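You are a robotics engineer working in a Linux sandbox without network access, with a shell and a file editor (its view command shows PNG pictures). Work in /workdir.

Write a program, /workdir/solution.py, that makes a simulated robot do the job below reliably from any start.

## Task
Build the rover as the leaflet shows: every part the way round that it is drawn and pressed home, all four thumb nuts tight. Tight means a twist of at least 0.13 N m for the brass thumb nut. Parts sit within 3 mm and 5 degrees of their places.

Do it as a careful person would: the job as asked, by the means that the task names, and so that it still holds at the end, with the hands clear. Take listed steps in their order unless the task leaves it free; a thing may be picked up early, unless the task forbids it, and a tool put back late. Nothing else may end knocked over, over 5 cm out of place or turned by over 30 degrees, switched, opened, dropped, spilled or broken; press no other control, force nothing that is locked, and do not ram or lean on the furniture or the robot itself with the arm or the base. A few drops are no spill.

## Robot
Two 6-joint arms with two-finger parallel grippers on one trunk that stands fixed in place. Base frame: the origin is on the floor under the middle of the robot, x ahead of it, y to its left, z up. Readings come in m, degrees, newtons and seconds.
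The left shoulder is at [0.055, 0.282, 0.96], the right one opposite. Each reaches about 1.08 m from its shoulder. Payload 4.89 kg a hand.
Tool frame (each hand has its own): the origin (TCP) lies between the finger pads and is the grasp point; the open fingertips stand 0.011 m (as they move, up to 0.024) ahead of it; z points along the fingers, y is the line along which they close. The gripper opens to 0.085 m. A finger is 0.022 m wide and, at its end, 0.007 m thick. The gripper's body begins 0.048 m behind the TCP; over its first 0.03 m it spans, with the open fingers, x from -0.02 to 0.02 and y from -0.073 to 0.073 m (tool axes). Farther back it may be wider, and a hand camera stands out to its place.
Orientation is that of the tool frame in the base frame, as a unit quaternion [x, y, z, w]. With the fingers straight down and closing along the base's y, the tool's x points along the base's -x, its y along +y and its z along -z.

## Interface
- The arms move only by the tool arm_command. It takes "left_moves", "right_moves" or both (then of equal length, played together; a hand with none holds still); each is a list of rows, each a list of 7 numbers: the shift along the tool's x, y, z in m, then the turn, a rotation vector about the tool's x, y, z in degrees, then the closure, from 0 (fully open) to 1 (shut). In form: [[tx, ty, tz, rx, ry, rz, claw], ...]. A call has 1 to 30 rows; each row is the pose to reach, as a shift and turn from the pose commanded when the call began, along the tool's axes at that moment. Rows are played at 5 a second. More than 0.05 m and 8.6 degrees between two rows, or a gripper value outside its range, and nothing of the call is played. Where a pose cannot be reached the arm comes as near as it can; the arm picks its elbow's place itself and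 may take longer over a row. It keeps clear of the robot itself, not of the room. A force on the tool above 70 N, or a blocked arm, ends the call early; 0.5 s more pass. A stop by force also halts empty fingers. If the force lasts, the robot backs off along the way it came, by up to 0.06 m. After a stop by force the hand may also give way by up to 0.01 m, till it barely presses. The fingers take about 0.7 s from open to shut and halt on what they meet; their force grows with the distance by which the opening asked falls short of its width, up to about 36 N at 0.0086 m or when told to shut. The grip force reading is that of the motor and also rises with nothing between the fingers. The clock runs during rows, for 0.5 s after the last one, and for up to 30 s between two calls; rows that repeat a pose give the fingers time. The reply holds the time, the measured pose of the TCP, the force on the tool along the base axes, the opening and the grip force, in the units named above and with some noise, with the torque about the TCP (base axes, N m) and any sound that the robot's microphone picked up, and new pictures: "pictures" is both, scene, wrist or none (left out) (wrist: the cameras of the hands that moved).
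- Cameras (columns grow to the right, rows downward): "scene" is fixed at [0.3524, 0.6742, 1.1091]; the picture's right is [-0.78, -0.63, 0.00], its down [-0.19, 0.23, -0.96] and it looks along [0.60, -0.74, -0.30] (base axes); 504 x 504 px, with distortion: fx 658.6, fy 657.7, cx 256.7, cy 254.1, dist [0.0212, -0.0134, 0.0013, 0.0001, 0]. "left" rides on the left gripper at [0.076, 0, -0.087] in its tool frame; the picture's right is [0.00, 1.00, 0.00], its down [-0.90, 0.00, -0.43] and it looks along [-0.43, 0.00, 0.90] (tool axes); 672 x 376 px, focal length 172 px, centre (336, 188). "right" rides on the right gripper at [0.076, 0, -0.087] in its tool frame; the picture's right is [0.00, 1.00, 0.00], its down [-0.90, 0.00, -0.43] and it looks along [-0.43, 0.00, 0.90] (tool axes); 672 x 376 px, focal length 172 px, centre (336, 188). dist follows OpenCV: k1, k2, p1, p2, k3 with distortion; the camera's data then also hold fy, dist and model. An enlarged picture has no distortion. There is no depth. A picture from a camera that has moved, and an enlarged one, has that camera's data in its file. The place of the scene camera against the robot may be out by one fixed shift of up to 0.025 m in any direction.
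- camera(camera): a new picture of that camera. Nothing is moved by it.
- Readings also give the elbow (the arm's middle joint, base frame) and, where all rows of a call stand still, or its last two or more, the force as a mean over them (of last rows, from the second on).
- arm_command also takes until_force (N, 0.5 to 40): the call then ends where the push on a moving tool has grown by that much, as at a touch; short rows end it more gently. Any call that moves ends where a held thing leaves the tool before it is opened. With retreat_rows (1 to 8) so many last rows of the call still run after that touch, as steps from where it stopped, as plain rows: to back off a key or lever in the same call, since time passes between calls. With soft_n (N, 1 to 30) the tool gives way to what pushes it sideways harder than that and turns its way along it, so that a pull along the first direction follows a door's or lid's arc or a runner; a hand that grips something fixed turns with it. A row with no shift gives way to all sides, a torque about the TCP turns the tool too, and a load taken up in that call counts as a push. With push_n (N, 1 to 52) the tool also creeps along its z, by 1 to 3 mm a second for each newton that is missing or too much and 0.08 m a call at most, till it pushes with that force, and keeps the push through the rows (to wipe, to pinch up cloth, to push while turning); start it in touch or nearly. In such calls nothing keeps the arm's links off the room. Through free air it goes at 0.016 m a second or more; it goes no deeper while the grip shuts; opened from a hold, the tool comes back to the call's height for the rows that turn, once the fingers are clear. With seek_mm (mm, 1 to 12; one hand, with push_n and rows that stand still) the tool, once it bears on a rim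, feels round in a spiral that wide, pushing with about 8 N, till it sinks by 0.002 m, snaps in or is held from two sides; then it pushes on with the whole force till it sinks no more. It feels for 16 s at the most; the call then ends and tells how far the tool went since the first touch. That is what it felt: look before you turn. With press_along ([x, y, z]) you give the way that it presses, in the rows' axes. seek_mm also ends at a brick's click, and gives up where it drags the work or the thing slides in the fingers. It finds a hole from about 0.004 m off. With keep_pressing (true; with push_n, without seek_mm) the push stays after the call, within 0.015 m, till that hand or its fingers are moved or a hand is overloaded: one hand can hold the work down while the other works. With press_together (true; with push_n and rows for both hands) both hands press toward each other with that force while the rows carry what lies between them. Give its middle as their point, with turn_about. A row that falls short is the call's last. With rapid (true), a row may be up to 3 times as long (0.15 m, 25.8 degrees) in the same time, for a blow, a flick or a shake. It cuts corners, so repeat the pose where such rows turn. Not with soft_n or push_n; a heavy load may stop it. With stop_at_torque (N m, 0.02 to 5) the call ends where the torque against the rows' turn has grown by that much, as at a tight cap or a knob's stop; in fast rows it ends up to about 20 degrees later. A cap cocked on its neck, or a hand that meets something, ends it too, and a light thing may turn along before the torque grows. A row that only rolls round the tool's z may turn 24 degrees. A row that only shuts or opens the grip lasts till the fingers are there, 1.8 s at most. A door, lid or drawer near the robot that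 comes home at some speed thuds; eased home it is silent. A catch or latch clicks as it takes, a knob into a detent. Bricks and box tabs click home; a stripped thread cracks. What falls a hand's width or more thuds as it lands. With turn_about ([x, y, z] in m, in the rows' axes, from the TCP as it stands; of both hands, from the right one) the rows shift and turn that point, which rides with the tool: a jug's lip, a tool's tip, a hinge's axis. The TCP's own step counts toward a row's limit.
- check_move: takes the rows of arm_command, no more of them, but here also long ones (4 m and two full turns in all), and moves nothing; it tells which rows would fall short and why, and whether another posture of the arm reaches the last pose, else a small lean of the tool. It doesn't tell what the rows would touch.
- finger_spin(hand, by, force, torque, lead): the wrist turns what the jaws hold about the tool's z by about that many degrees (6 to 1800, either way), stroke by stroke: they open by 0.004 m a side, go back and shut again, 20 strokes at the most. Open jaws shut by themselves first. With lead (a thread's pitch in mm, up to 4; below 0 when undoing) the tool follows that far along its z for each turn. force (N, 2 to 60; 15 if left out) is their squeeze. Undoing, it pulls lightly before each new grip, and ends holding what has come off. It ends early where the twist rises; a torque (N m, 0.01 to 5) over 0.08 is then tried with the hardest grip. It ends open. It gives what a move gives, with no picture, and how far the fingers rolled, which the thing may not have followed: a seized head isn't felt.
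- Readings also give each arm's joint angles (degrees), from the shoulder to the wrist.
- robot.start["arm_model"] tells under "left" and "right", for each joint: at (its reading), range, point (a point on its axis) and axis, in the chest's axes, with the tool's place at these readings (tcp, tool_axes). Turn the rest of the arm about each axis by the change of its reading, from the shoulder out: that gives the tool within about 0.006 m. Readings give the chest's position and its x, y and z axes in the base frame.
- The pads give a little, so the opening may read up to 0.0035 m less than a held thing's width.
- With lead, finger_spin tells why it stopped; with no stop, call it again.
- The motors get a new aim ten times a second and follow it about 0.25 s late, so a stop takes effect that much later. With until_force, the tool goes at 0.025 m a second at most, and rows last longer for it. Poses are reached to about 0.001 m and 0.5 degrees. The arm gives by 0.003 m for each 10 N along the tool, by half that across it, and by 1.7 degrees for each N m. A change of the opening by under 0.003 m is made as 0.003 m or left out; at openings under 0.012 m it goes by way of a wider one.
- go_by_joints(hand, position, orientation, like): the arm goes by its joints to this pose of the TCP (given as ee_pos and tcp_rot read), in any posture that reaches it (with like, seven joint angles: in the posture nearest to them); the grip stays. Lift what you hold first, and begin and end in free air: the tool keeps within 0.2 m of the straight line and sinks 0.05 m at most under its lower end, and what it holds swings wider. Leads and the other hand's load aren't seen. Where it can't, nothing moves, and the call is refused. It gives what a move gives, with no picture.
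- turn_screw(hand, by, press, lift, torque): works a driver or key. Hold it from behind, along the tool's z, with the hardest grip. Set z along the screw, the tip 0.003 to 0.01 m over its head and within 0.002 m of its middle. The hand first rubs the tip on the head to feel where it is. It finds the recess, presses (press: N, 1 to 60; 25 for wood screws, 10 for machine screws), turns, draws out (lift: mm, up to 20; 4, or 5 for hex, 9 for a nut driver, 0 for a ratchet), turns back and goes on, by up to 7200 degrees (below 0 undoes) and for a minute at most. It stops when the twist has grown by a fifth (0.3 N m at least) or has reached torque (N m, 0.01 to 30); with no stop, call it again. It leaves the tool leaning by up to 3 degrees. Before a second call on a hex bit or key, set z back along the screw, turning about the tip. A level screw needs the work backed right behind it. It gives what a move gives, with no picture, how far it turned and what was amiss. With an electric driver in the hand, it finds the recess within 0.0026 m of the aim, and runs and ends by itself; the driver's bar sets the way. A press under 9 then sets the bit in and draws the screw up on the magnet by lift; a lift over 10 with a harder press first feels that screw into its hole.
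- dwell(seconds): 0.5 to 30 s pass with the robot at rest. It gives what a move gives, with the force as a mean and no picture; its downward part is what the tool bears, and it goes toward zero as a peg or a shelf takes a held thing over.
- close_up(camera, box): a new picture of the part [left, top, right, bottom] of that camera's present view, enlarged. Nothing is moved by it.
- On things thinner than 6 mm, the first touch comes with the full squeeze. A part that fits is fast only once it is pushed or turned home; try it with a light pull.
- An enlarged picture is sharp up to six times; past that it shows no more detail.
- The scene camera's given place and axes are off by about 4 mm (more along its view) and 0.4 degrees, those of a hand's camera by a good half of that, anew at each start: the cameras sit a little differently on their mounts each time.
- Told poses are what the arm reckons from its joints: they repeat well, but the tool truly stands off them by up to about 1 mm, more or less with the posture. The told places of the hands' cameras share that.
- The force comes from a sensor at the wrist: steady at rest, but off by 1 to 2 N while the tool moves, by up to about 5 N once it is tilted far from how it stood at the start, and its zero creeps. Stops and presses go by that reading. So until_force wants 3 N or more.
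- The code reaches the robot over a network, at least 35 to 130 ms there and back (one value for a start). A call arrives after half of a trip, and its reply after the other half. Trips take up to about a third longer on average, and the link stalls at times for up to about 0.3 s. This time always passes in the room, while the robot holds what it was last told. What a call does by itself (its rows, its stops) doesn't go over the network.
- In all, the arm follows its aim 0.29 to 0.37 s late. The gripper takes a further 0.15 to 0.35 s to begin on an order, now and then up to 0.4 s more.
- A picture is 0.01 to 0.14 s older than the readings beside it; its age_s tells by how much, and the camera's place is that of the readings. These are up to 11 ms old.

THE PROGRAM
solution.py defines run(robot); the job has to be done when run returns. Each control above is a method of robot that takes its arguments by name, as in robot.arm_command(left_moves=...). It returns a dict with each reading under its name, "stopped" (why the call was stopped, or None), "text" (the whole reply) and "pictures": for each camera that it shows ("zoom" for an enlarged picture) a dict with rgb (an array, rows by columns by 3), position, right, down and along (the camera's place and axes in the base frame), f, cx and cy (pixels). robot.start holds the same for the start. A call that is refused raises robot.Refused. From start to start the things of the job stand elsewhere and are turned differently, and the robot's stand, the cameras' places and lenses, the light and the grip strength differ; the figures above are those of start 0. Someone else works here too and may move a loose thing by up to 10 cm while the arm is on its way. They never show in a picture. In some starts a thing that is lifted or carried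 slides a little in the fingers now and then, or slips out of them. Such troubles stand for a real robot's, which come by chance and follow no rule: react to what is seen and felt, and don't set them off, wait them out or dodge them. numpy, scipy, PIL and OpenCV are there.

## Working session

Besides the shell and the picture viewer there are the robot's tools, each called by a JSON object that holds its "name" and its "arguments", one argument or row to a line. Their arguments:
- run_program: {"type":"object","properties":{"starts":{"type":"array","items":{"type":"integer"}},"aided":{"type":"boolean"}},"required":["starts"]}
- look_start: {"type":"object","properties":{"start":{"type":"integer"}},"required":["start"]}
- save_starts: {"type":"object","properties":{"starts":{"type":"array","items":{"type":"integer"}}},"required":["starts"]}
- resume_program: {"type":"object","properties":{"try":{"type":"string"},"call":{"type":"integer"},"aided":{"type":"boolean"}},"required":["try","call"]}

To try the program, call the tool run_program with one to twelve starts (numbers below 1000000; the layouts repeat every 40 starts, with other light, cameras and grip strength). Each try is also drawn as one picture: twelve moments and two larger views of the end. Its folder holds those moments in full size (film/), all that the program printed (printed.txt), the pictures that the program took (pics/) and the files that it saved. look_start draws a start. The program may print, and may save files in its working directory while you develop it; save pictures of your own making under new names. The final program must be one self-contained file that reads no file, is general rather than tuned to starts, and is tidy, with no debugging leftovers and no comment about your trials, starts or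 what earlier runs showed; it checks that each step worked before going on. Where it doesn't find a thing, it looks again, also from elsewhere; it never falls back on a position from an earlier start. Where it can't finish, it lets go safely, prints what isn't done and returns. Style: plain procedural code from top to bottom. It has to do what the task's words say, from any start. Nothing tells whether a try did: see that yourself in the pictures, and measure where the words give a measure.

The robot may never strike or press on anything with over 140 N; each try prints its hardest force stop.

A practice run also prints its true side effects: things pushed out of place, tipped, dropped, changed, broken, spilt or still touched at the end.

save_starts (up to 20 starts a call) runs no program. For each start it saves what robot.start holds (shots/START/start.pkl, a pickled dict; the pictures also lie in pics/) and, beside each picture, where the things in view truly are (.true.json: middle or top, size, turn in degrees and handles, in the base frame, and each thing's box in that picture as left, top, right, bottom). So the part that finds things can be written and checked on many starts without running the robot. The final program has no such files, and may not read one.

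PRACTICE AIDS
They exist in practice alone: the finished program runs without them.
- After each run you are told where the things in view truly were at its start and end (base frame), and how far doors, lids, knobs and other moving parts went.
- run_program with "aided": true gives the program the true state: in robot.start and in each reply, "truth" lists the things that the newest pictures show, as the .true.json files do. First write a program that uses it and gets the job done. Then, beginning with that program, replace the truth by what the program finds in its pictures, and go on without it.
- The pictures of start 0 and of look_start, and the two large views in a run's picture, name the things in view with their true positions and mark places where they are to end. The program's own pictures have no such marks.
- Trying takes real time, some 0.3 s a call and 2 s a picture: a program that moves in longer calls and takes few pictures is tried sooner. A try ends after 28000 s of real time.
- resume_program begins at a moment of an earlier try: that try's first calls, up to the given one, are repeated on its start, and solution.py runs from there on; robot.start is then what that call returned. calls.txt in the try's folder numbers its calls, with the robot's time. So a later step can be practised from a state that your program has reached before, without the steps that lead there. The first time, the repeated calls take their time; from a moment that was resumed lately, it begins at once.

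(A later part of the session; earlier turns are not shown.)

View /workdir/tmp/a.png

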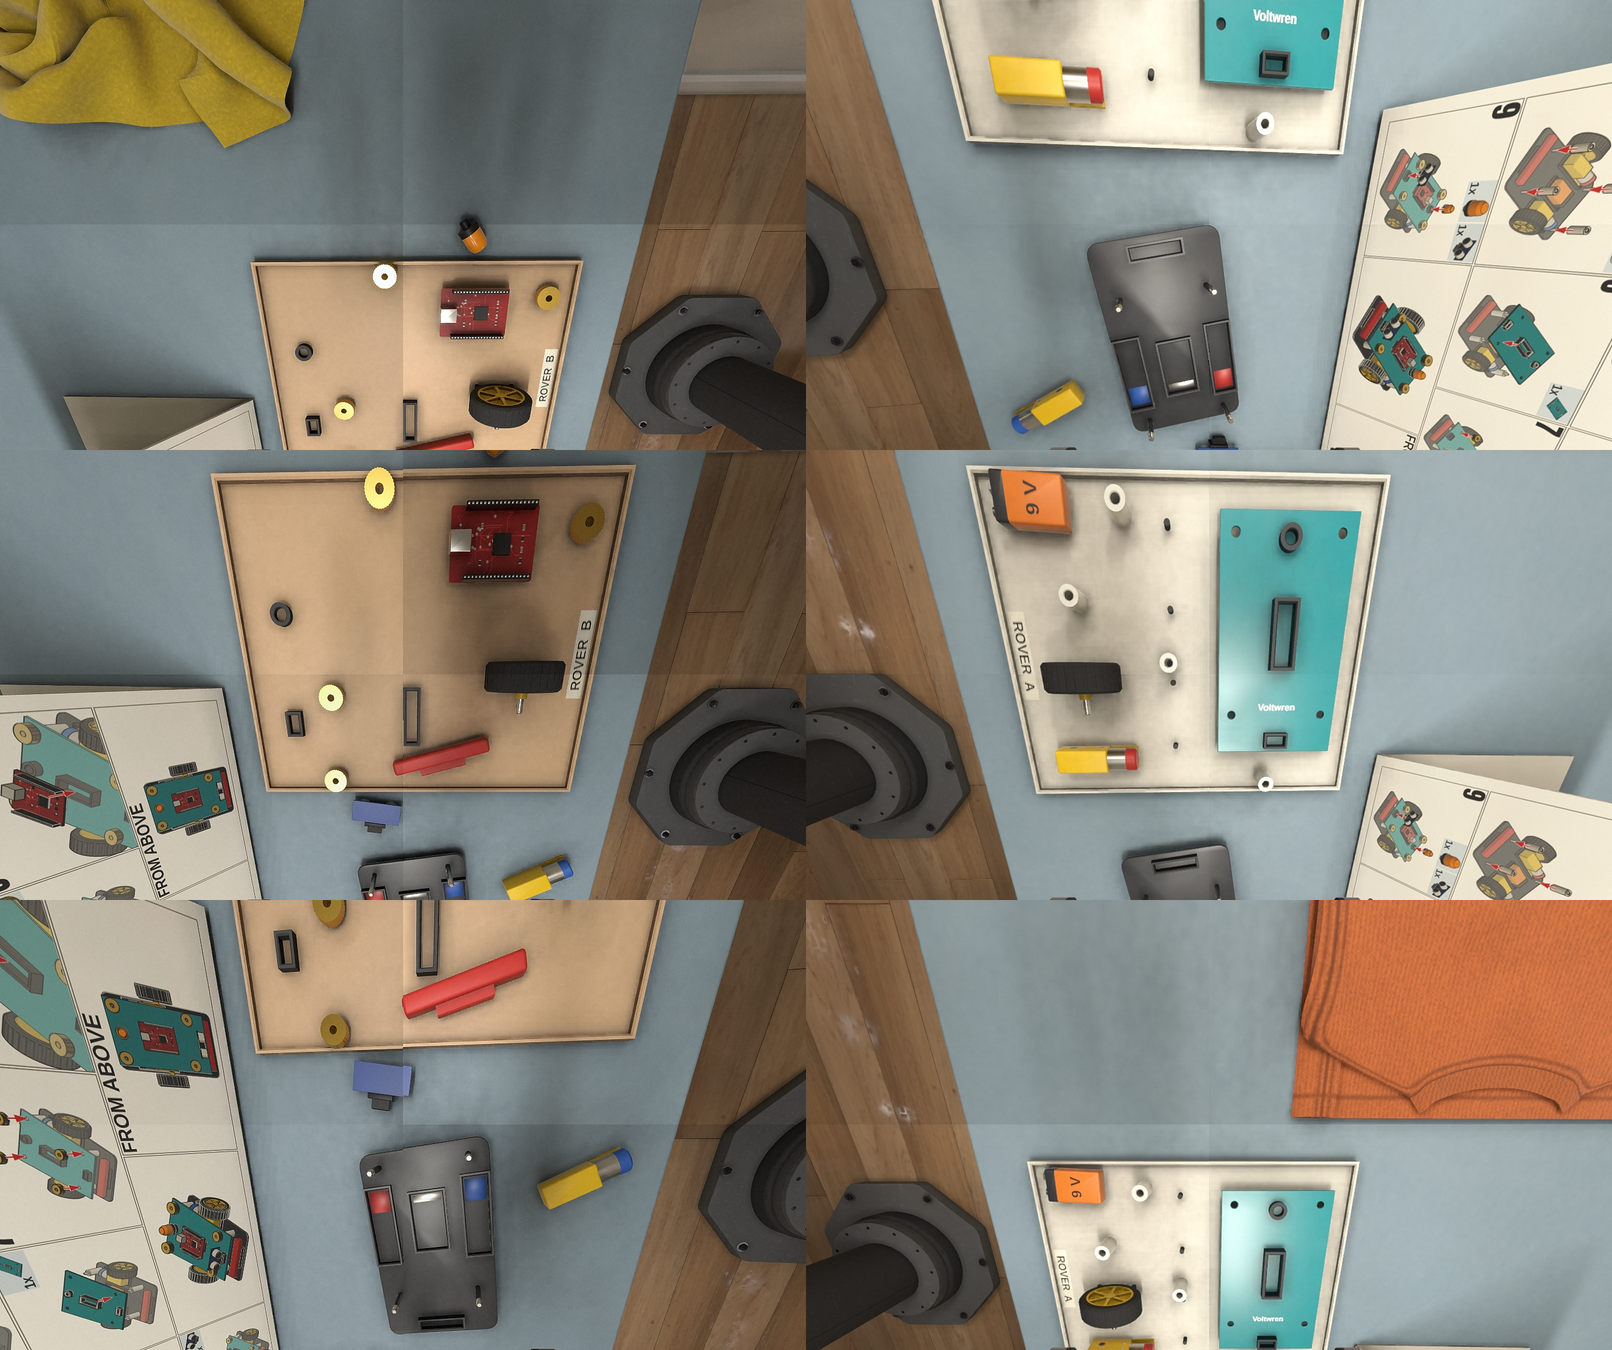

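{"name": "run_program", "arguments": {
  "starts": [4,5,6,7,8,9,10,11,12,13,14,15],
  "aided": true
}}

```text
start 4: the program ran to its end; ended at 12 s after 30 calls; force stops 0; side effects: none; picture: runs/007_start4/film.png
truly, at the start (base frame, m): rover chassis middle [0.86, -0.054, 0.767], turned -64.0 degrees; orange nine volt battery middle [0.758, 0.228, 0.753], turned -69.0 degrees; white spacer middle [0.692, 0.226, 0.754], turned -113.0 degrees; white spacer middle [0.856, 0.142, 0.759], turned 71.0 degrees; white spacer middle [0.852, 0.096, 0.759], turned -107.0 degrees; white spacer middle [0.686, 0.094, 0.754], turned 134.0 degrees; teal deck middle [0.93, 0.201, 0.764], turned -1.0 degrees; red-ended gear motor middle [0.778, 0.118, 0.756], turned -91.0 degrees; rover wheel middle [0.779, 0.174, 0.773], turned -93.0 degrees; blue-ended gear motor middle [0.757, -0.252, 0.756], turned -90.0 degrees; rover wheel middle [0.757, -0.308, 0.773], turned -88.0 degrees; red bumper middle [0.84, -0.285, 0.756], turned -90.0 degrees; brass thumb nut middle [0.816, -0.197, 0.745], turned -109.0 degrees; brass thumb nut middle [0.698, -0.136, 0.745], turned -165.0 degrees; brass thumb nut middle [0.985, -0.201, 0.745], turned -73.0 degrees; brass thumb nut middle [0.985, -0.351, 0.745], turned 104.0 degrees
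truly, at the end (base frame, m): rover chassis middle [0.86, -0.054, 0.767], turned -64.0 degrees; orange nine volt battery middle [0.758, 0.228, 0.753], turned -69.0 degrees; white spacer middle [0.692, 0.226, 0.754], turned -113.0 degrees; white spacer middle [0.856, 0.142, 0.759], turned 71.0 degrees; white spacer middle [0.852, 0.096, 0.759], turned -107.0 degrees; white spacer middle [0.686, 0.094, 0.754], turned 134.0 degrees; teal deck middle [0.93, 0.201, 0.764], turned -1.0 degrees; red-ended gear motor middle [0.778, 0.118, 0.756], turned -91.0 degrees; rover wheel middle [0.779, 0.174, 0.773], turned -93.0 degrees; blue-ended gear motor middle [0.757, -0.252, 0.756], turned -90.0 degrees; rover wheel middle [0.757, -0.308, 0.773], turned -88.0 degrees; red bumper middle [0.84, -0.285, 0.756], turned -90.0 degrees; brass thumb nut middle [0.816, -0.197, 0.745], turned -109.0 degrees; brass thumb nut middle [0.698, -0.136, 0.745], turned -165.0 degrees; brass thumb nut middle [0.985, -0.201, 0.745], turned -73.0 degrees; brass thumb nut middle [0.985, -0.351, 0.745], turned 104.0 degrees

start 5: the program ran to its end; ended at 13 s after 30 calls; force stops 0; side effects: none; picture: runs/007_start5/film.png
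truly, at the start (base frame, m): rover chassis middle [0.889, -0.065, 0.767], turned 98.0 degrees; orange nine volt battery middle [0.799, 0.282, 0.753], turned -20.0 degrees; white spacer middle [0.766, 0.336, 0.759], turned -117.0 degrees; white spacer middle [0.985, 0.288, 0.754], turned -60.0 degrees; white spacer middle [0.813, 0.119, 0.754], turned -104.0 degrees; white spacer middle [0.907, 0.144, 0.759], turned 83.0 degrees; teal deck middle [0.906, 0.254, 0.764], turned -178.0 degrees; red-ended gear motor middle [0.757, 0.162, 0.756], turned -90.0 degrees; rover wheel middle [0.757, 0.218, 0.773], turned -91.0 degrees; blue-ended gear motor middle [0.764, -0.209, 0.756], turned -91.0 degrees; rover wheel middle [0.763, -0.265, 0.773], turned -89.0 degrees; red bumper middle [0.846, -0.244, 0.756], turned -91.0 degrees; brass thumb nut middle [0.968, -0.245, 0.75], turned -6.0 degrees; brass thumb nut middle [0.885, -0.223, 0.75], turned 133.0 degrees; brass thumb nut middle [0.716, -0.321, 0.75], turned -163.0 degrees; brass thumb nut middle [0.936, -0.361, 0.75], turned 129.0 degrees
truly, at the end (base frame, m): rover chassis middle [0.889, -0.065, 0.767], turned 98.0 degrees; orange nine volt battery middle [0.799, 0.282, 0.753], turned -20.0 degrees; white spacer middle [0.766, 0.336, 0.759], turned -117.0 degrees; white spacer middle [0.985, 0.288, 0.754], turned -60.0 degrees; white spacer middle [0.813, 0.119, 0.754], turned -104.0 degrees; white spacer middle [0.907, 0.144, 0.759], turned 83.0 degrees; teal deck middle [0.906, 0.254, 0.764], turned -178.0 degrees; red-ended gear motor middle [0.757, 0.162, 0.756], turned -90.0 degrees; rover wheel middle [0.757, 0.218, 0.773], turned -91.0 degrees; blue-ended gear motor middle [0.764, -0.209, 0.756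], turned -91.0 degrees; rover wheel middle [0.763, -0.265, 0.773], turned -89.0 degrees; red bumper middle [0.846, -0.244, 0.756], turned -91.0 degrees; brass thumb nut middle [0.968, -0.245, 0.75], turned -6.0 degrees; brass thumb nut middle [0.885, -0.223, 0.75], turned 133.0 degrees; brass thumb nut middle [0.716, -0.321, 0.75], turned -163.0 degrees; brass thumb nut middle [0.936, -0.361, 0.75], turned 129.0 degrees

start 6: the program ran to its end; ended at 10 s after 30 calls; force stops 0; side effects: none; picture: runs/007_start6/film.png
truly, at the start (base frame, m): rover chassis middle [0.887, -0.103, 0.767], turned -66.0 degrees; orange nine volt battery middle [0.797, 0.235, 0.753], turned 164.0 degrees; white spacer middle [0.705, 0.172, 0.759], turned -175.0 degrees; white spacer middle [0.894, 0.098, 0.759], turned 162.0 degrees; white spacer middle [0.986, 0.176, 0.754], turned -13.0 degrees; white spacer middle [0.831, 0.071, 0.754], turned 127.0 degrees; teal deck middle [0.907, 0.198, 0.764], turned 0.0 degrees; red-ended gear motor middle [0.757, 0.112, 0.756], turned -90.0 degrees; rover wheel middle [0.757, 0.168, 0.773], turned -91.0 degrees; blue-ended gear motor middle [0.751, -0.259, 0.756], turned -89.0 degrees; rover wheel middle [0.752, -0.315, 0.773], turned -88.0 degrees; red bumper middle [0.834, -0.291, 0.756], turned -89.0 degrees; brass thumb nut middle [0.872, -0.311, 0.75], turned 36.0 degrees; brass thumb nut middle [0.702, -0.112, 0.745], turned 18.0 degrees; brass thumb nut middle [0.94, -0.422, 0.75], turned 150.0 degrees; brass thumb nut middle [0.979, -0.275, 0.745], turned 84.0 degrees
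truly, at the end (base frame, m): rover chassis middle [0.887, -0.103, 0.767], turned -66.0 degrees; orange nine volt battery middle [0.797, 0.235, 0.753], turned 164.0 degrees; white spacer middle [0.705, 0.172, 0.759], turned -175.0 degrees; white spacer middle [0.894, 0.098, 0.759], turned 162.0 degrees; white spacer middle [0.986, 0.176, 0.754], turned -13.0 degrees; white spacer middle [0.831, 0.071, 0.754], turned 127.0 degrees; teal deck middle [0.907, 0.198, 0.764], turned 0.0 degrees; red-ended gear motor middle [0.757, 0.112, 0.756], turned -90.0 degrees; rover wheel middle [0.757, 0.168, 0.773], turned -91.0 degrees; blue-ended gear motor middle [0.751, -0.259, 0.756], turned -89.0 degrees; rover wheel middle [0.752, -0.315, 0.773], turned -88.0 degrees; red bumper middle [0.834, -0.291, 0.756], turned -89.0 degrees; brass thumb nut middle [0.872, -0.311, 0.75], turned 36.0 degrees; brass thumb nut middle [0.702, -0.112, 0.745], turned 18.0 degrees; brass thumb nut middle [0.94, -0.422, 0.75], turned 150.0 degrees; brass thumb nut middle [0.979, -0.275, 0.745], turned 84.0 degrees

start 7: the program ran to its end; ended at 10 s after 30 calls; force stops 0; side effects: none; picture: runs/007_start7/film.png
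truly, at the start (base frame, m): rover chassis middle [0.88, 0.059, 0.767], turned 122.0 degrees; orange nine volt battery middle [0.777, 0.342, 0.753], turned 24.0 degrees; white spacer middle [0.736, 0.228, 0.754], turned -150.0 degrees; white spacer middle [0.859, 0.313, 0.759], turned 52.0 degrees; white spacer middle [1.033, 0.188, 0.754], turned -170.0 degrees; white spacer middle [1.033, 0.226, 0.754], turned 163.0 degrees; teal deck middle [0.957, 0.298, 0.764], turned 0.0 degrees; red-ended gear motor middle [0.807, 0.212, 0.756], turned -90.0 degrees; rover wheel middle [0.807, 0.268, 0.773], turned -93.0 degrees; blue-ended gear motor middle [0.882, -0.103, 0.751], turned -80.0 degrees; rover wheel middle [0.807, -0.208, 0.773], turned -88.0 degrees; red bumper middle [0.89, -0.185, 0.756], turned -90.0 degrees; brass thumb nut middle [0.738, -0.041, 0.745], turned 81.0 degrees; brass thumb nut middle [0.937, -0.204, 0.75], turned -90.0 degrees; brass thumb nut middle [0.885, -0.351, 0.745], turned -91.0 degrees; brass thumb nut middle [0.868, -0.287, 0.75], turned 2.0 degrees
truly, at the end (base frame, m): rover chassis middle [0.88, 0.059, 0.767], turned 122.0 degrees; orange nine volt battery middle [0.777, 0.342, 0.753], turned 24.0 degrees; white spacer middle [0.736, 0.228, 0.754], turned -150.0 degrees; white spacer middle [0.859, 0.313, 0.759], turned 52.0 degrees; white spacer middle [1.033, 0.188, 0.754], turned -170.0 degrees; white spacer middle [1.033, 0.226, 0.754], turned 163.0 degrees; teal deck middle [0.957, 0.298, 0.764], turned 0.0 degrees; red-ended gear motor middle [0.807, 0.212, 0.756], turned -90.0 degrees; rover wheel middle [0.807, 0.268, 0.773], turned -93.0 degrees; blue-ended gear motor middle [0.882, -0.103, 0.751], turned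 -80.0 degrees; rover wheel middle [0.807, -0.208, 0.773], turned -88.0 degrees; red bumper middle [0.89, -0.185, 0.756], turned -90.0 degrees; brass thumb nut middle [0.738, -0.041, 0.745], turned 81.0 degrees; brass thumb nut middle [0.937, -0.204, 0.75], turned -90.0 degrees; brass thumb nut middle [0.885, -0.351, 0.745], turned -91.0 degrees; brass thumb nut middle [0.868, -0.287, 0.75], turned 2.0 degrees

start 8: the program ran to its end; ended at 12 s after 30 calls; force stops 0; side effects: none; picture: runs/007_start8/film.png
truly, at the start (base frame, m): rover chassis middle [0.772, -0.088, 0.767], turned -90.0 degrees; orange nine volt battery middle [0.657, 0.245, 0.753], turned -90.0 degrees; white spacer middle [0.814, 0.31, 0.754], turned 13.0 degrees; white spacer middle [0.682, 0.28, 0.759], turned 134.0 degrees; white spacer middle [0.625, 0.072, 0.754], turned 127.0 degrees; white spacer middle [0.73, 0.265, 0.759], turned -118.0 degrees; teal deck middle [0.798, 0.09, 0.758], turned -151.0 degrees; red-ended gear motor middle [0.657, 0.112, 0.756], turned -90.0 degrees; rover wheel middle [0.657, 0.168, 0.773], turned -92.0 degrees; blue-ended gear motor middle [0.613, -0.089, 0.751], turned 33.0 degrees; rover wheel middle [0.657, -0.308, 0.773], turned -92.0 degrees; red bumper middle [0.754, -0.189, 0.747], turned -14.0 degrees; brass thumb nut middle [0.824, -0.244, 0.75], turned -116.0 degrees; brass thumb nut middle [0.857, -0.2, 0.745], turned 176.0 degrees; brass thumb nut middle [0.89, -0.254, 0.745], turned 34.0 degrees; brass thumb nut middle [0.862, -0.407, 0.751], turned -96.0 degrees
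truly, at the end (base frame, m): rover chassis middle [0.772, -0.088, 0.767], turned -90.0 degrees; orange nine volt battery middle [0.657, 0.245, 0.753], turned -90.0 degrees; white spacer middle [0.814, 0.31, 0.754], turned 13.0 degrees; white spacer middle [0.682, 0.28, 0.759], turned 134.0 degrees; white spacer middle [0.625, 0.072, 0.754], turned 127.0 degrees; white spacer middle [0.73, 0.265, 0.759], turned -118.0 degrees; teal deck middle [0.798, 0.09, 0.758], turned -151.0 degrees; red-ended gear motor middle [0.657, 0.112, 0.756], turned -90.0 degrees; rover wheel middle [0.657, 0.168, 0.773], turned -92.0 degrees; blue-ended gear motor middle [0.613, -0.089, 0.751], turned 33.0 degrees; rover wheel middle [0.657, -0.308, 0.773], turned -92.0 degrees; red bumper middle [0.754, -0.189, 0.747], turned -14.0 degrees; brass thumb nut middle [0.824, -0.244, 0.75], turned -116.0 degrees; brass thumb nut middle [0.857, -0.2, 0.745], turned 176.0 degrees; brass thumb nut middle [0.89, -0.254, 0.745], turned 34.0 degrees; brass thumb nut middle [0.862, -0.407, 0.751], turned -96.0 degrees

start 9: the program ran to its end; ended at 11 s after 30 calls; force stops 0; side effects: none; picture: runs/007_start9/film.png
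truly, at the start (base frame, m): rover chassis middle [0.772, 0.05, 0.767], turned -124.0 degrees; orange nine volt battery middle [0.657, 0.345, 0.753], turned -90.0 degrees; white spacer middle [0.674, 0.382, 0.759], turned 180.0 degrees; white spacer middle [0.622, 0.39, 0.759], turned 89.0 degrees; white spacer middle [0.584, 0.214, 0.754], turned -157.0 degrees; white spacer middle [0.79, 0.193, 0.759], turned 38.0 degrees; teal deck middle [0.807, 0.298, 0.764], turned 0.0 degrees; red-ended gear motor middle [0.657, 0.212, 0.756], turned -90.0 degrees; rover wheel middle [0.657, 0.268, 0.773], turned -92.0 degrees; blue-ended gear motor middle [0.634, -0.015, 0.751], turned -168.0 degrees; rover wheel middle [0.657, -0.208, 0.773], turned -91.0 degrees; red bumper middle [0.652, -0.15, 0.752], turned 174.0 degrees; brass thumb nut middle [0.754, -0.094, 0.745], turned 6.0 degrees; brass thumb nut middle [0.807, -0.186, 0.75], turned -81.0 degrees; brass thumb nut middle [0.77, -0.349, 0.748], turned 180.0 degrees; brass thumb nut middle [0.834, -0.301, 0.75], turned -5.0 degrees
truly, at the end (base frame, m): rover chassis middle [0.772, 0.05, 0.767], turned -124.0 degrees; orange nine volt battery middle [0.657, 0.345, 0.753], turned -90.0 degrees; white spacer middle [0.674, 0.382, 0.759], turned 180.0 degrees; white spacer middle [0.622, 0.39, 0.759], turned 89.0 degrees; white spacer middle [0.584, 0.214, 0.754], turned -157.0 degrees; white spacer middle [0.79, 0.193, 0.759], turned 38.0 degrees; teal deck middle [0.807, 0.298, 0.764], turned 0.0 degrees; red-ended gear motor middle [0.657, 0.212, 0.756], turned -90.0 degrees; rover wheel middle [0.657, 0.268, 0.773], turned -92.0 degrees; blue-ended gear motor middle [0.634, -0.015, 0.751], turned -168.0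 degrees; rover wheel middle [0.657, -0.208, 0.773], turned -91.0 degrees; red bumper middle [0.652, -0.15, 0.752], turned 174.0 degrees; brass thumb nut middle [0.754, -0.094, 0.745], turned 6.0 degrees; brass thumb nut middle [0.807, -0.186, 0.75], turned -81.0 degrees; brass thumb nut middle [0.77, -0.349, 0.748], turned 180.0 degrees; brass thumb nut middle [0.834, -0.301, 0.75], turned -5.0 degrees

start 10: the program ran to its end; ended at 13 s after 30 calls; force stops 0; side effects: none; picture: runs/007_start10/film.png
truly, at the start (base frame, m): rover chassis middle [0.824, -0.031, 0.767], turned -92.0 degrees; orange nine volt battery middle [0.706, 0.316, 0.753], turned 156.0 degrees; white spacer middle [0.664, 0.338, 0.759], turned -46.0 degrees; white spacer middle [0.722, 0.164, 0.759], turned 122.0 degrees; white spacer middle [0.822, 0.321, 0.759], turned 4.0 degrees; white spacer middle [0.888, 0.335, 0.759], turned -110.0 degrees; teal deck middle [0.842, 0.159, 0.76], turned 180.0 degrees; red-ended gear motor middle [0.634, 0.125, 0.751], turned 41.0 degrees; rover wheel middle [0.706, 0.227, 0.773], turned -95.0 degrees; blue-ended gear motor middle [0.671, -0.138, 0.751], turned 108.0 degrees; rover wheel middle [0.706, -0.265, 0.773], turned -90.0 degrees; red bumper middle [0.667, -0.086, 0.747], turned 169.0 degrees; brass thumb nut middle [0.86, -0.191, 0.751], turned -51.0 degrees; brass thumb nut middle [0.847, -0.239, 0.75], turned -165.0 degrees; brass thumb nut middle [0.672, -0.385, 0.751], turned 101.0 degrees; brass thumb nut middle [0.904, -0.368, 0.75], turned -169.0 degrees
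truly, at the end (base frame, m): rover chassis middle [0.824, -0.031, 0.767], turned -92.0 degrees; orange nine volt battery middle [0.706, 0.316, 0.753], turned 156.0 degrees; white spacer middle [0.664, 0.338, 0.759], turned -46.0 degrees; white spacer middle [0.722, 0.164, 0.759], turned 122.0 degrees; white spacer middle [0.822, 0.321, 0.759], turned 4.0 degrees; white spacer middle [0.888, 0.335, 0.759], turned -110.0 degrees; teal deck middle [0.842, 0.159, 0.76], turned 180.0 degrees; red-ended gear motor middle [0.634, 0.125, 0.751], turned 41.0 degrees; rover wheel middle [0.706, 0.227, 0.773], turned -95.0 degrees; blue-ended gear motor middle [0.671, -0.138, 0.751], turned 108.0 degrees; rover wheel middle [0.706, -0.265, 0.773], turned -90.0 degrees; red bumper middle [0.667, -0.086, 0.747], turned 169.0 degrees; brass thumb nut middle [0.86, -0.191, 0.751], turned -51.0 degrees; brass thumb nut middle [0.847, -0.239, 0.75], turned -165.0 degrees; brass thumb nut middle [0.672, -0.385, 0.751], turned 101.0 degrees; brass thumb nut middle [0.904, -0.368, 0.75], turned -169.0 degrees

start 11: the program ran to its end; ended at 10 s after 30 calls; force stops 0; side effects: none; picture: runs/007_start11/film.png
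truly, at the start (base frame, m): rover chassis middle [0.82, 0.087, 0.767], turned -46.0 degrees; orange nine volt battery middle [0.817, 0.354, 0.753], turned 168.0 degrees; white spacer middle [0.766, 0.243, 0.759], turned -30.0 degrees; white spacer middle [0.785, 0.271, 0.759], turned 23.0 degrees; white spacer middle [0.637, 0.281, 0.754], turned 177.0 degrees; white spacer middle [0.797, 0.219, 0.754], turned -66.0 degrees; teal deck middle [0.935, 0.408, 0.759], turned -102.0 degrees; red-ended gear motor middle [0.707, 0.262, 0.756], turned -90.0 degrees; rover wheel middle [0.707, 0.318, 0.773], turned -88.0 degrees; blue-ended gear motor middle [0.732, -0.114, 0.756], turned -92.0 degrees; rover wheel middle [0.73, -0.17, 0.773], turned -92.0 degrees; red bumper middle [0.813, -0.15, 0.756], turned -92.0 degrees; brass thumb nut middle [0.889, -0.099, 0.751], turned 57.0 degrees; brass thumb nut middle [0.906, -0.174, 0.75], turned -72.0 degrees; brass thumb nut middle [0.882, -0.237, 0.75], turned 169.0 degrees; brass thumb nut middle [0.821, -0.272, 0.75], turned -152.0 degrees
truly, at the end (base frame, m): rover chassis middle [0.82, 0.087, 0.767], turned -46.0 degrees; orange nine volt battery middle [0.817, 0.354, 0.753], turned 168.0 degrees; white spacer middle [0.766, 0.243, 0.759], turned -30.0 degrees; white spacer middle [0.785, 0.271, 0.759], turned 23.0 degrees; white spacer middle [0.637, 0.281, 0.754], turned 177.0 degrees; white spacer middle [0.797, 0.219, 0.754], turned -66.0 degrees; teal deck middle [0.935, 0.408, 0.759], turned -102.0 degrees; red-ended gear motor middle [0.707, 0.262, 0.756], turned -90.0 degrees; rover wheel middle [0.707, 0.318, 0.773], turned -88.0 degrees; blue-ended gear motor middle [0.732, -0.114, 0.756], turned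 -92.0 degrees; rover wheel middle [0.73, -0.17, 0.773], turned -92.0 degrees; red bumper middle [0.813, -0.15, 0.756], turned -92.0 degrees; brass thumb nut middle [0.889, -0.099, 0.751], turned 57.0 degrees; brass thumb nut middle [0.906, -0.174, 0.75], turned -72.0 degrees; brass thumb nut middle [0.882, -0.237, 0.75], turned 169.0 degrees; brass thumb nut middle [0.821, -0.272, 0.75], turned -152.0 degrees

start 12: the program ran to its end; ended at 10 s after 30 calls; force stops 0; side effects: none; picture: runs/007_start12/film.png
truly, at the start (base frame, m): rover chassis middle [0.821, 0.053, 0.767], turned -111.0 degrees; orange nine volt battery middle [0.766, 0.357, 0.753], turned -91.0 degrees; white spacer middle [0.687, 0.395, 0.754], turned 118.0 degrees; white spacer middle [0.839, 0.168, 0.754], turned -131.0 degrees; white spacer middle [0.739, 0.168, 0.754], turned 69.0 degrees; white spacer middle [0.823, 0.206, 0.759], turned -71.0 degrees; teal deck middle [0.914, 0.307, 0.764], turned -1.0 degrees; red-ended gear motor middle [0.762, 0.224, 0.756], turned -91.0 degrees; rover wheel middle [0.764, 0.28, 0.773], turned -93.0 degrees; blue-ended gear motor middle [0.717, -0.085, 0.751], turned -164.0 degrees; rover wheel middle [0.757, -0.208, 0.773], turned -90.0 degrees; red bumper middle [0.733, -0.173, 0.752], turned -120.0 degrees; brass thumb nut middle [0.775, -0.095, 0.745], turned -135.0 degrees; brass thumb nut middle [0.829, -0.152, 0.75], turned -83.0 degrees; brass thumb nut middle [0.952, -0.283, 0.75], turned 161.0 degrees; brass thumb nut middle [0.984, -0.175, 0.748], turned -130.0 degrees
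truly, at the end (base frame, m): rover chassis middle [0.821, 0.053, 0.767], turned -111.0 degrees; orange nine volt battery middle [0.766, 0.357, 0.753], turned -91.0 degrees; white spacer middle [0.687, 0.395, 0.754], turned 118.0 degrees; white spacer middle [0.839, 0.168, 0.754], turned -131.0 degrees; white spacer middle [0.739, 0.168, 0.754], turned 69.0 degrees; white spacer middle [0.823, 0.206, 0.759], turned -71.0 degrees; teal deck middle [0.914, 0.307, 0.764], turned -1.0 degrees; red-ended gear motor middle [0.762, 0.224, 0.756], turned -91.0 degrees; rover wheel middle [0.764, 0.28, 0.773], turned -93.0 degrees; blue-ended gear motor middle [0.717, -0.085, 0.751], turned -164.0 degrees; rover wheel middle [0.757, -0.208, 0.773], turned -90.0 degrees; red bumper middle [0.733, -0.173, 0.752], turned -120.0 degrees; brass thumb nut middle [0.775, -0.095, 0.745], turned -135.0 degrees; brass thumb nut middle [0.829, -0.152, 0.75], turned -83.0 degrees; brass thumb nut middle [0.952, -0.283, 0.75], turned 161.0 degrees; brass thumb nut middle [0.984, -0.175, 0.748], turned -130.0 degrees

start 13: the program ran to its end; ended at 12 s after 30 calls; force stops 0; side effects: none; picture: runs/007_start13/film.png
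truly, at the start (base frame, m): rover chassis middle [0.797, 0.109, 0.767], turned -21.0 degrees; orange nine volt battery middle [0.765, 0.437, 0.753], turned -12.0 degrees; white spacer middle [0.685, 0.335, 0.754], turned -95.0 degrees; white spacer middle [0.958, 0.262, 0.759], turned 141.0 degrees; white spacer middle [0.922, 0.289, 0.759], turned 57.0 degrees; white spacer middle [0.825, 0.422, 0.759], turned -26.0 degrees; teal deck middle [0.945, 0.396, 0.763], turned -74.0 degrees; red-ended gear motor middle [0.752, 0.286, 0.756], turned -92.0 degrees; rover wheel middle [0.755, 0.342, 0.773], turned -92.0 degrees; blue-ended gear motor middle [0.714, -0.03, 0.751], turned 93.0 degrees; rover wheel middle [0.757, -0.158, 0.773], turned -89.0 degrees; red bumper middle [0.84, -0.135, 0.756], turned -90.0 degrees; brass thumb nut middle [0.658, -0.092, 0.745], turned -38.0 degrees; brass thumb nut middle [0.897, -0.178, 0.75], turned -6.0 degrees; brass thumb nut middle [0.87, -0.241, 0.75], turned 156.0 degrees; brass thumb nut middle [0.963, -0.299, 0.748], turned -12.0 degrees
truly, at the end (base frame, m): rover chassis middle [0.797, 0.109, 0.767], turned -21.0 degrees; orange nine volt battery middle [0.765, 0.437, 0.753], turned -12.0 degrees; white spacer middle [0.685, 0.335, 0.754], turned -95.0 degrees; white spacer middle [0.958, 0.262, 0.759], turned 141.0 degrees; white spacer middle [0.922, 0.289, 0.759], turned 57.0 degrees; white spacer middle [0.825, 0.422, 0.759], turned -26.0 degrees; teal deck middle [0.945, 0.396, 0.763], turned -74.0 degrees; red-ended gear motor middle [0.752, 0.286, 0.756], turned -92.0 degrees; rover wheel middle [0.755, 0.342, 0.773], turned -92.0 degrees; blue-ended gear motor middle [0.714, -0.03, 0.751], turned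 93.0 degrees; rover wheel middle [0.757, -0.158, 0.773], turned -89.0 degrees; red bumper middle [0.84, -0.135, 0.756], turned -90.0 degrees; brass thumb nut middle [0.658, -0.092, 0.745], turned -38.0 degrees; brass thumb nut middle [0.897, -0.178, 0.75], turned -6.0 degrees; brass thumb nut middle [0.87, -0.241, 0.75], turned 156.0 degrees; brass thumb nut middle [0.963, -0.299, 0.748], turned -12.0 degrees

start 14: the program ran to its end; ended at 12 s after 30 calls; force stops 0; side effects: none; picture: runs/007_start14/film.png
truly, at the start (base frame, m): rover chassis middle [0.9, 0.063, 0.767], turned 1.0 degrees; orange nine volt battery middle [0.787, 0.344, 0.753], turned -149.0 degrees; white spacer middle [0.851, 0.41, 0.754], turned -6.0 degrees; white spacer middle [0.864, 0.32, 0.759], turned -91.0 degrees; white spacer middle [0.89, 0.222, 0.759], turned -104.0 degrees; white spacer middle [0.879, 0.192, 0.759], turned -44.0 degrees; teal deck middle [0.982, 0.264, 0.764], turned 8.0 degrees; red-ended gear motor middle [0.797, 0.211, 0.756], turned -91.0 degrees; rover wheel middle [0.798, 0.267, 0.773], turned -92.0 degrees; blue-ended gear motor middle [0.796, -0.159, 0.756], turned -93.0 degrees; rover wheel middle [0.793, -0.215, 0.773], turned -90.0 degrees; red bumper middle [0.895, -0.156, 0.752], turned -28.0 degrees; brass thumb nut middle [0.957, -0.102, 0.745], turned 50.0 degrees; brass thumb nut middle [0.739, -0.004, 0.745], turned 15.0 degrees; brass thumb nut middle [0.957, -0.314, 0.75], turned -124.0 degrees; brass thumb nut middle [0.877, -0.267, 0.75], turned -117.0 degrees
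truly, at the end (base frame, m): rover chassis middle [0.9, 0.063, 0.767], turned 1.0 degrees; orange nine volt battery middle [0.787, 0.344, 0.753], turned -149.0 degrees; white spacer middle [0.851, 0.41, 0.754], turned -6.0 degrees; white spacer middle [0.864, 0.32, 0.759], turned -91.0 degrees; white spacer middle [0.89, 0.222, 0.759], turned -104.0 degrees; white spacer middle [0.879, 0.192, 0.759], turned -44.0 degrees; teal deck middle [0.982, 0.264, 0.764], turned 8.0 degrees; red-ended gear motor middle [0.797, 0.211, 0.756], turned -91.0 degrees; rover wheel middle [0.798, 0.267, 0.773], turned -92.0 degrees; blue-ended gear motor middle [0.796, -0.159, 0.756], turned -93.0 degrees; rover wheel middle [0.793, -0.215, 0.773], turned -90.0 degrees; red bumper middle [0.895, -0.156, 0.752], turned -28.0 degrees; brass thumb nut middle [0.957, -0.102, 0.745], turned 50.0 degrees; brass thumb nut middle [0.739, -0.004, 0.745], turned 15.0 degrees; brass thumb nut middle [0.957, -0.314, 0.75], turned -124.0 degrees; brass thumb nut middle [0.877, -0.267, 0.75], turned -117.0 degrees

start 15: the program ran to its end; ended at 12 s after 30 calls; force stops 0; side effects: none; picture: runs/007_start15/film.png
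truly, at the start (base frame, m): rover chassis middle [0.923, 0.014, 0.767], turned 98.0 degrees; orange nine volt battery middle [0.827, 0.339, 0.753], turned -84.0 degrees; white spacer middle [0.951, 0.411, 0.754], turned 22.0 degrees; white spacer middle [0.791, 0.379, 0.759], turned 17.0 degrees; white spacer middle [0.831, 0.171, 0.754], turned 131.0 degrees; white spacer middle [0.883, 0.252, 0.759], turned -96.0 degrees; teal deck middle [0.957, 0.298, 0.764], turned 0.0 degrees; red-ended gear motor middle [0.807, 0.212, 0.756], turned -90.0 degrees; rover wheel middle [0.807, 0.268, 0.773], turned -91.0 degrees; blue-ended gear motor middle [0.76, 0.002, 0.751], turned 104.0 degrees; rover wheel middle [0.807, -0.208, 0.773], turned -85.0 degrees; red bumper middle [0.919, -0.093, 0.747], turned -179.0 degrees; brass thumb nut middle [0.736, -0.186, 0.748], turned -158.0 degrees; brass thumb nut middle [0.801, -0.139, 0.75], turned 161.0 degrees; brass thumb nut middle [0.902, -0.286, 0.75], turned 5.0 degrees; brass thumb nut middle [0.819, -0.259, 0.75], turned -67.0 degrees
truly, at the end (base frame, m): rover chassis middle [0.923, 0.014, 0.767], turned 98.0 degrees; orange nine volt battery middle [0.827, 0.339, 0.753], turned -84.0 degrees; white spacer middle [0.951, 0.411, 0.754], turned 22.0 degrees; white spacer middle [0.791, 0.379, 0.759], turned 17.0 degrees; white spacer middle [0.831, 0.171, 0.754], turned 131.0 degrees; white spacer middle [0.883, 0.252, 0.759], turned -96.0 degrees; teal deck middle [0.957, 0.298, 0.764], turned 0.0 degrees; red-ended gear motor middle [0.807, 0.212, 0.756], turned -90.0 degrees; rover wheel middle [0.807, 0.268, 0.773], turned -91.0 degrees; blue-ended gear motor middle [0.76, 0.002, 0.751], turned 104.0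 degrees; rover wheel middle [0.807, -0.208, 0.773], turned -85.0 degrees; red bumper middle [0.919, -0.093, 0.747], turned -179.0 degrees; brass thumb nut middle [0.736, -0.186, 0.748], turned -158.0 degrees; brass thumb nut middle [0.801, -0.139, 0.75], turned 161.0 degrees; brass thumb nut middle [0.902, -0.286, 0.75], turned 5.0 degrees; brass thumb nut middle [0.819, -0.259, 0.75], turned -67.0 degrees
```

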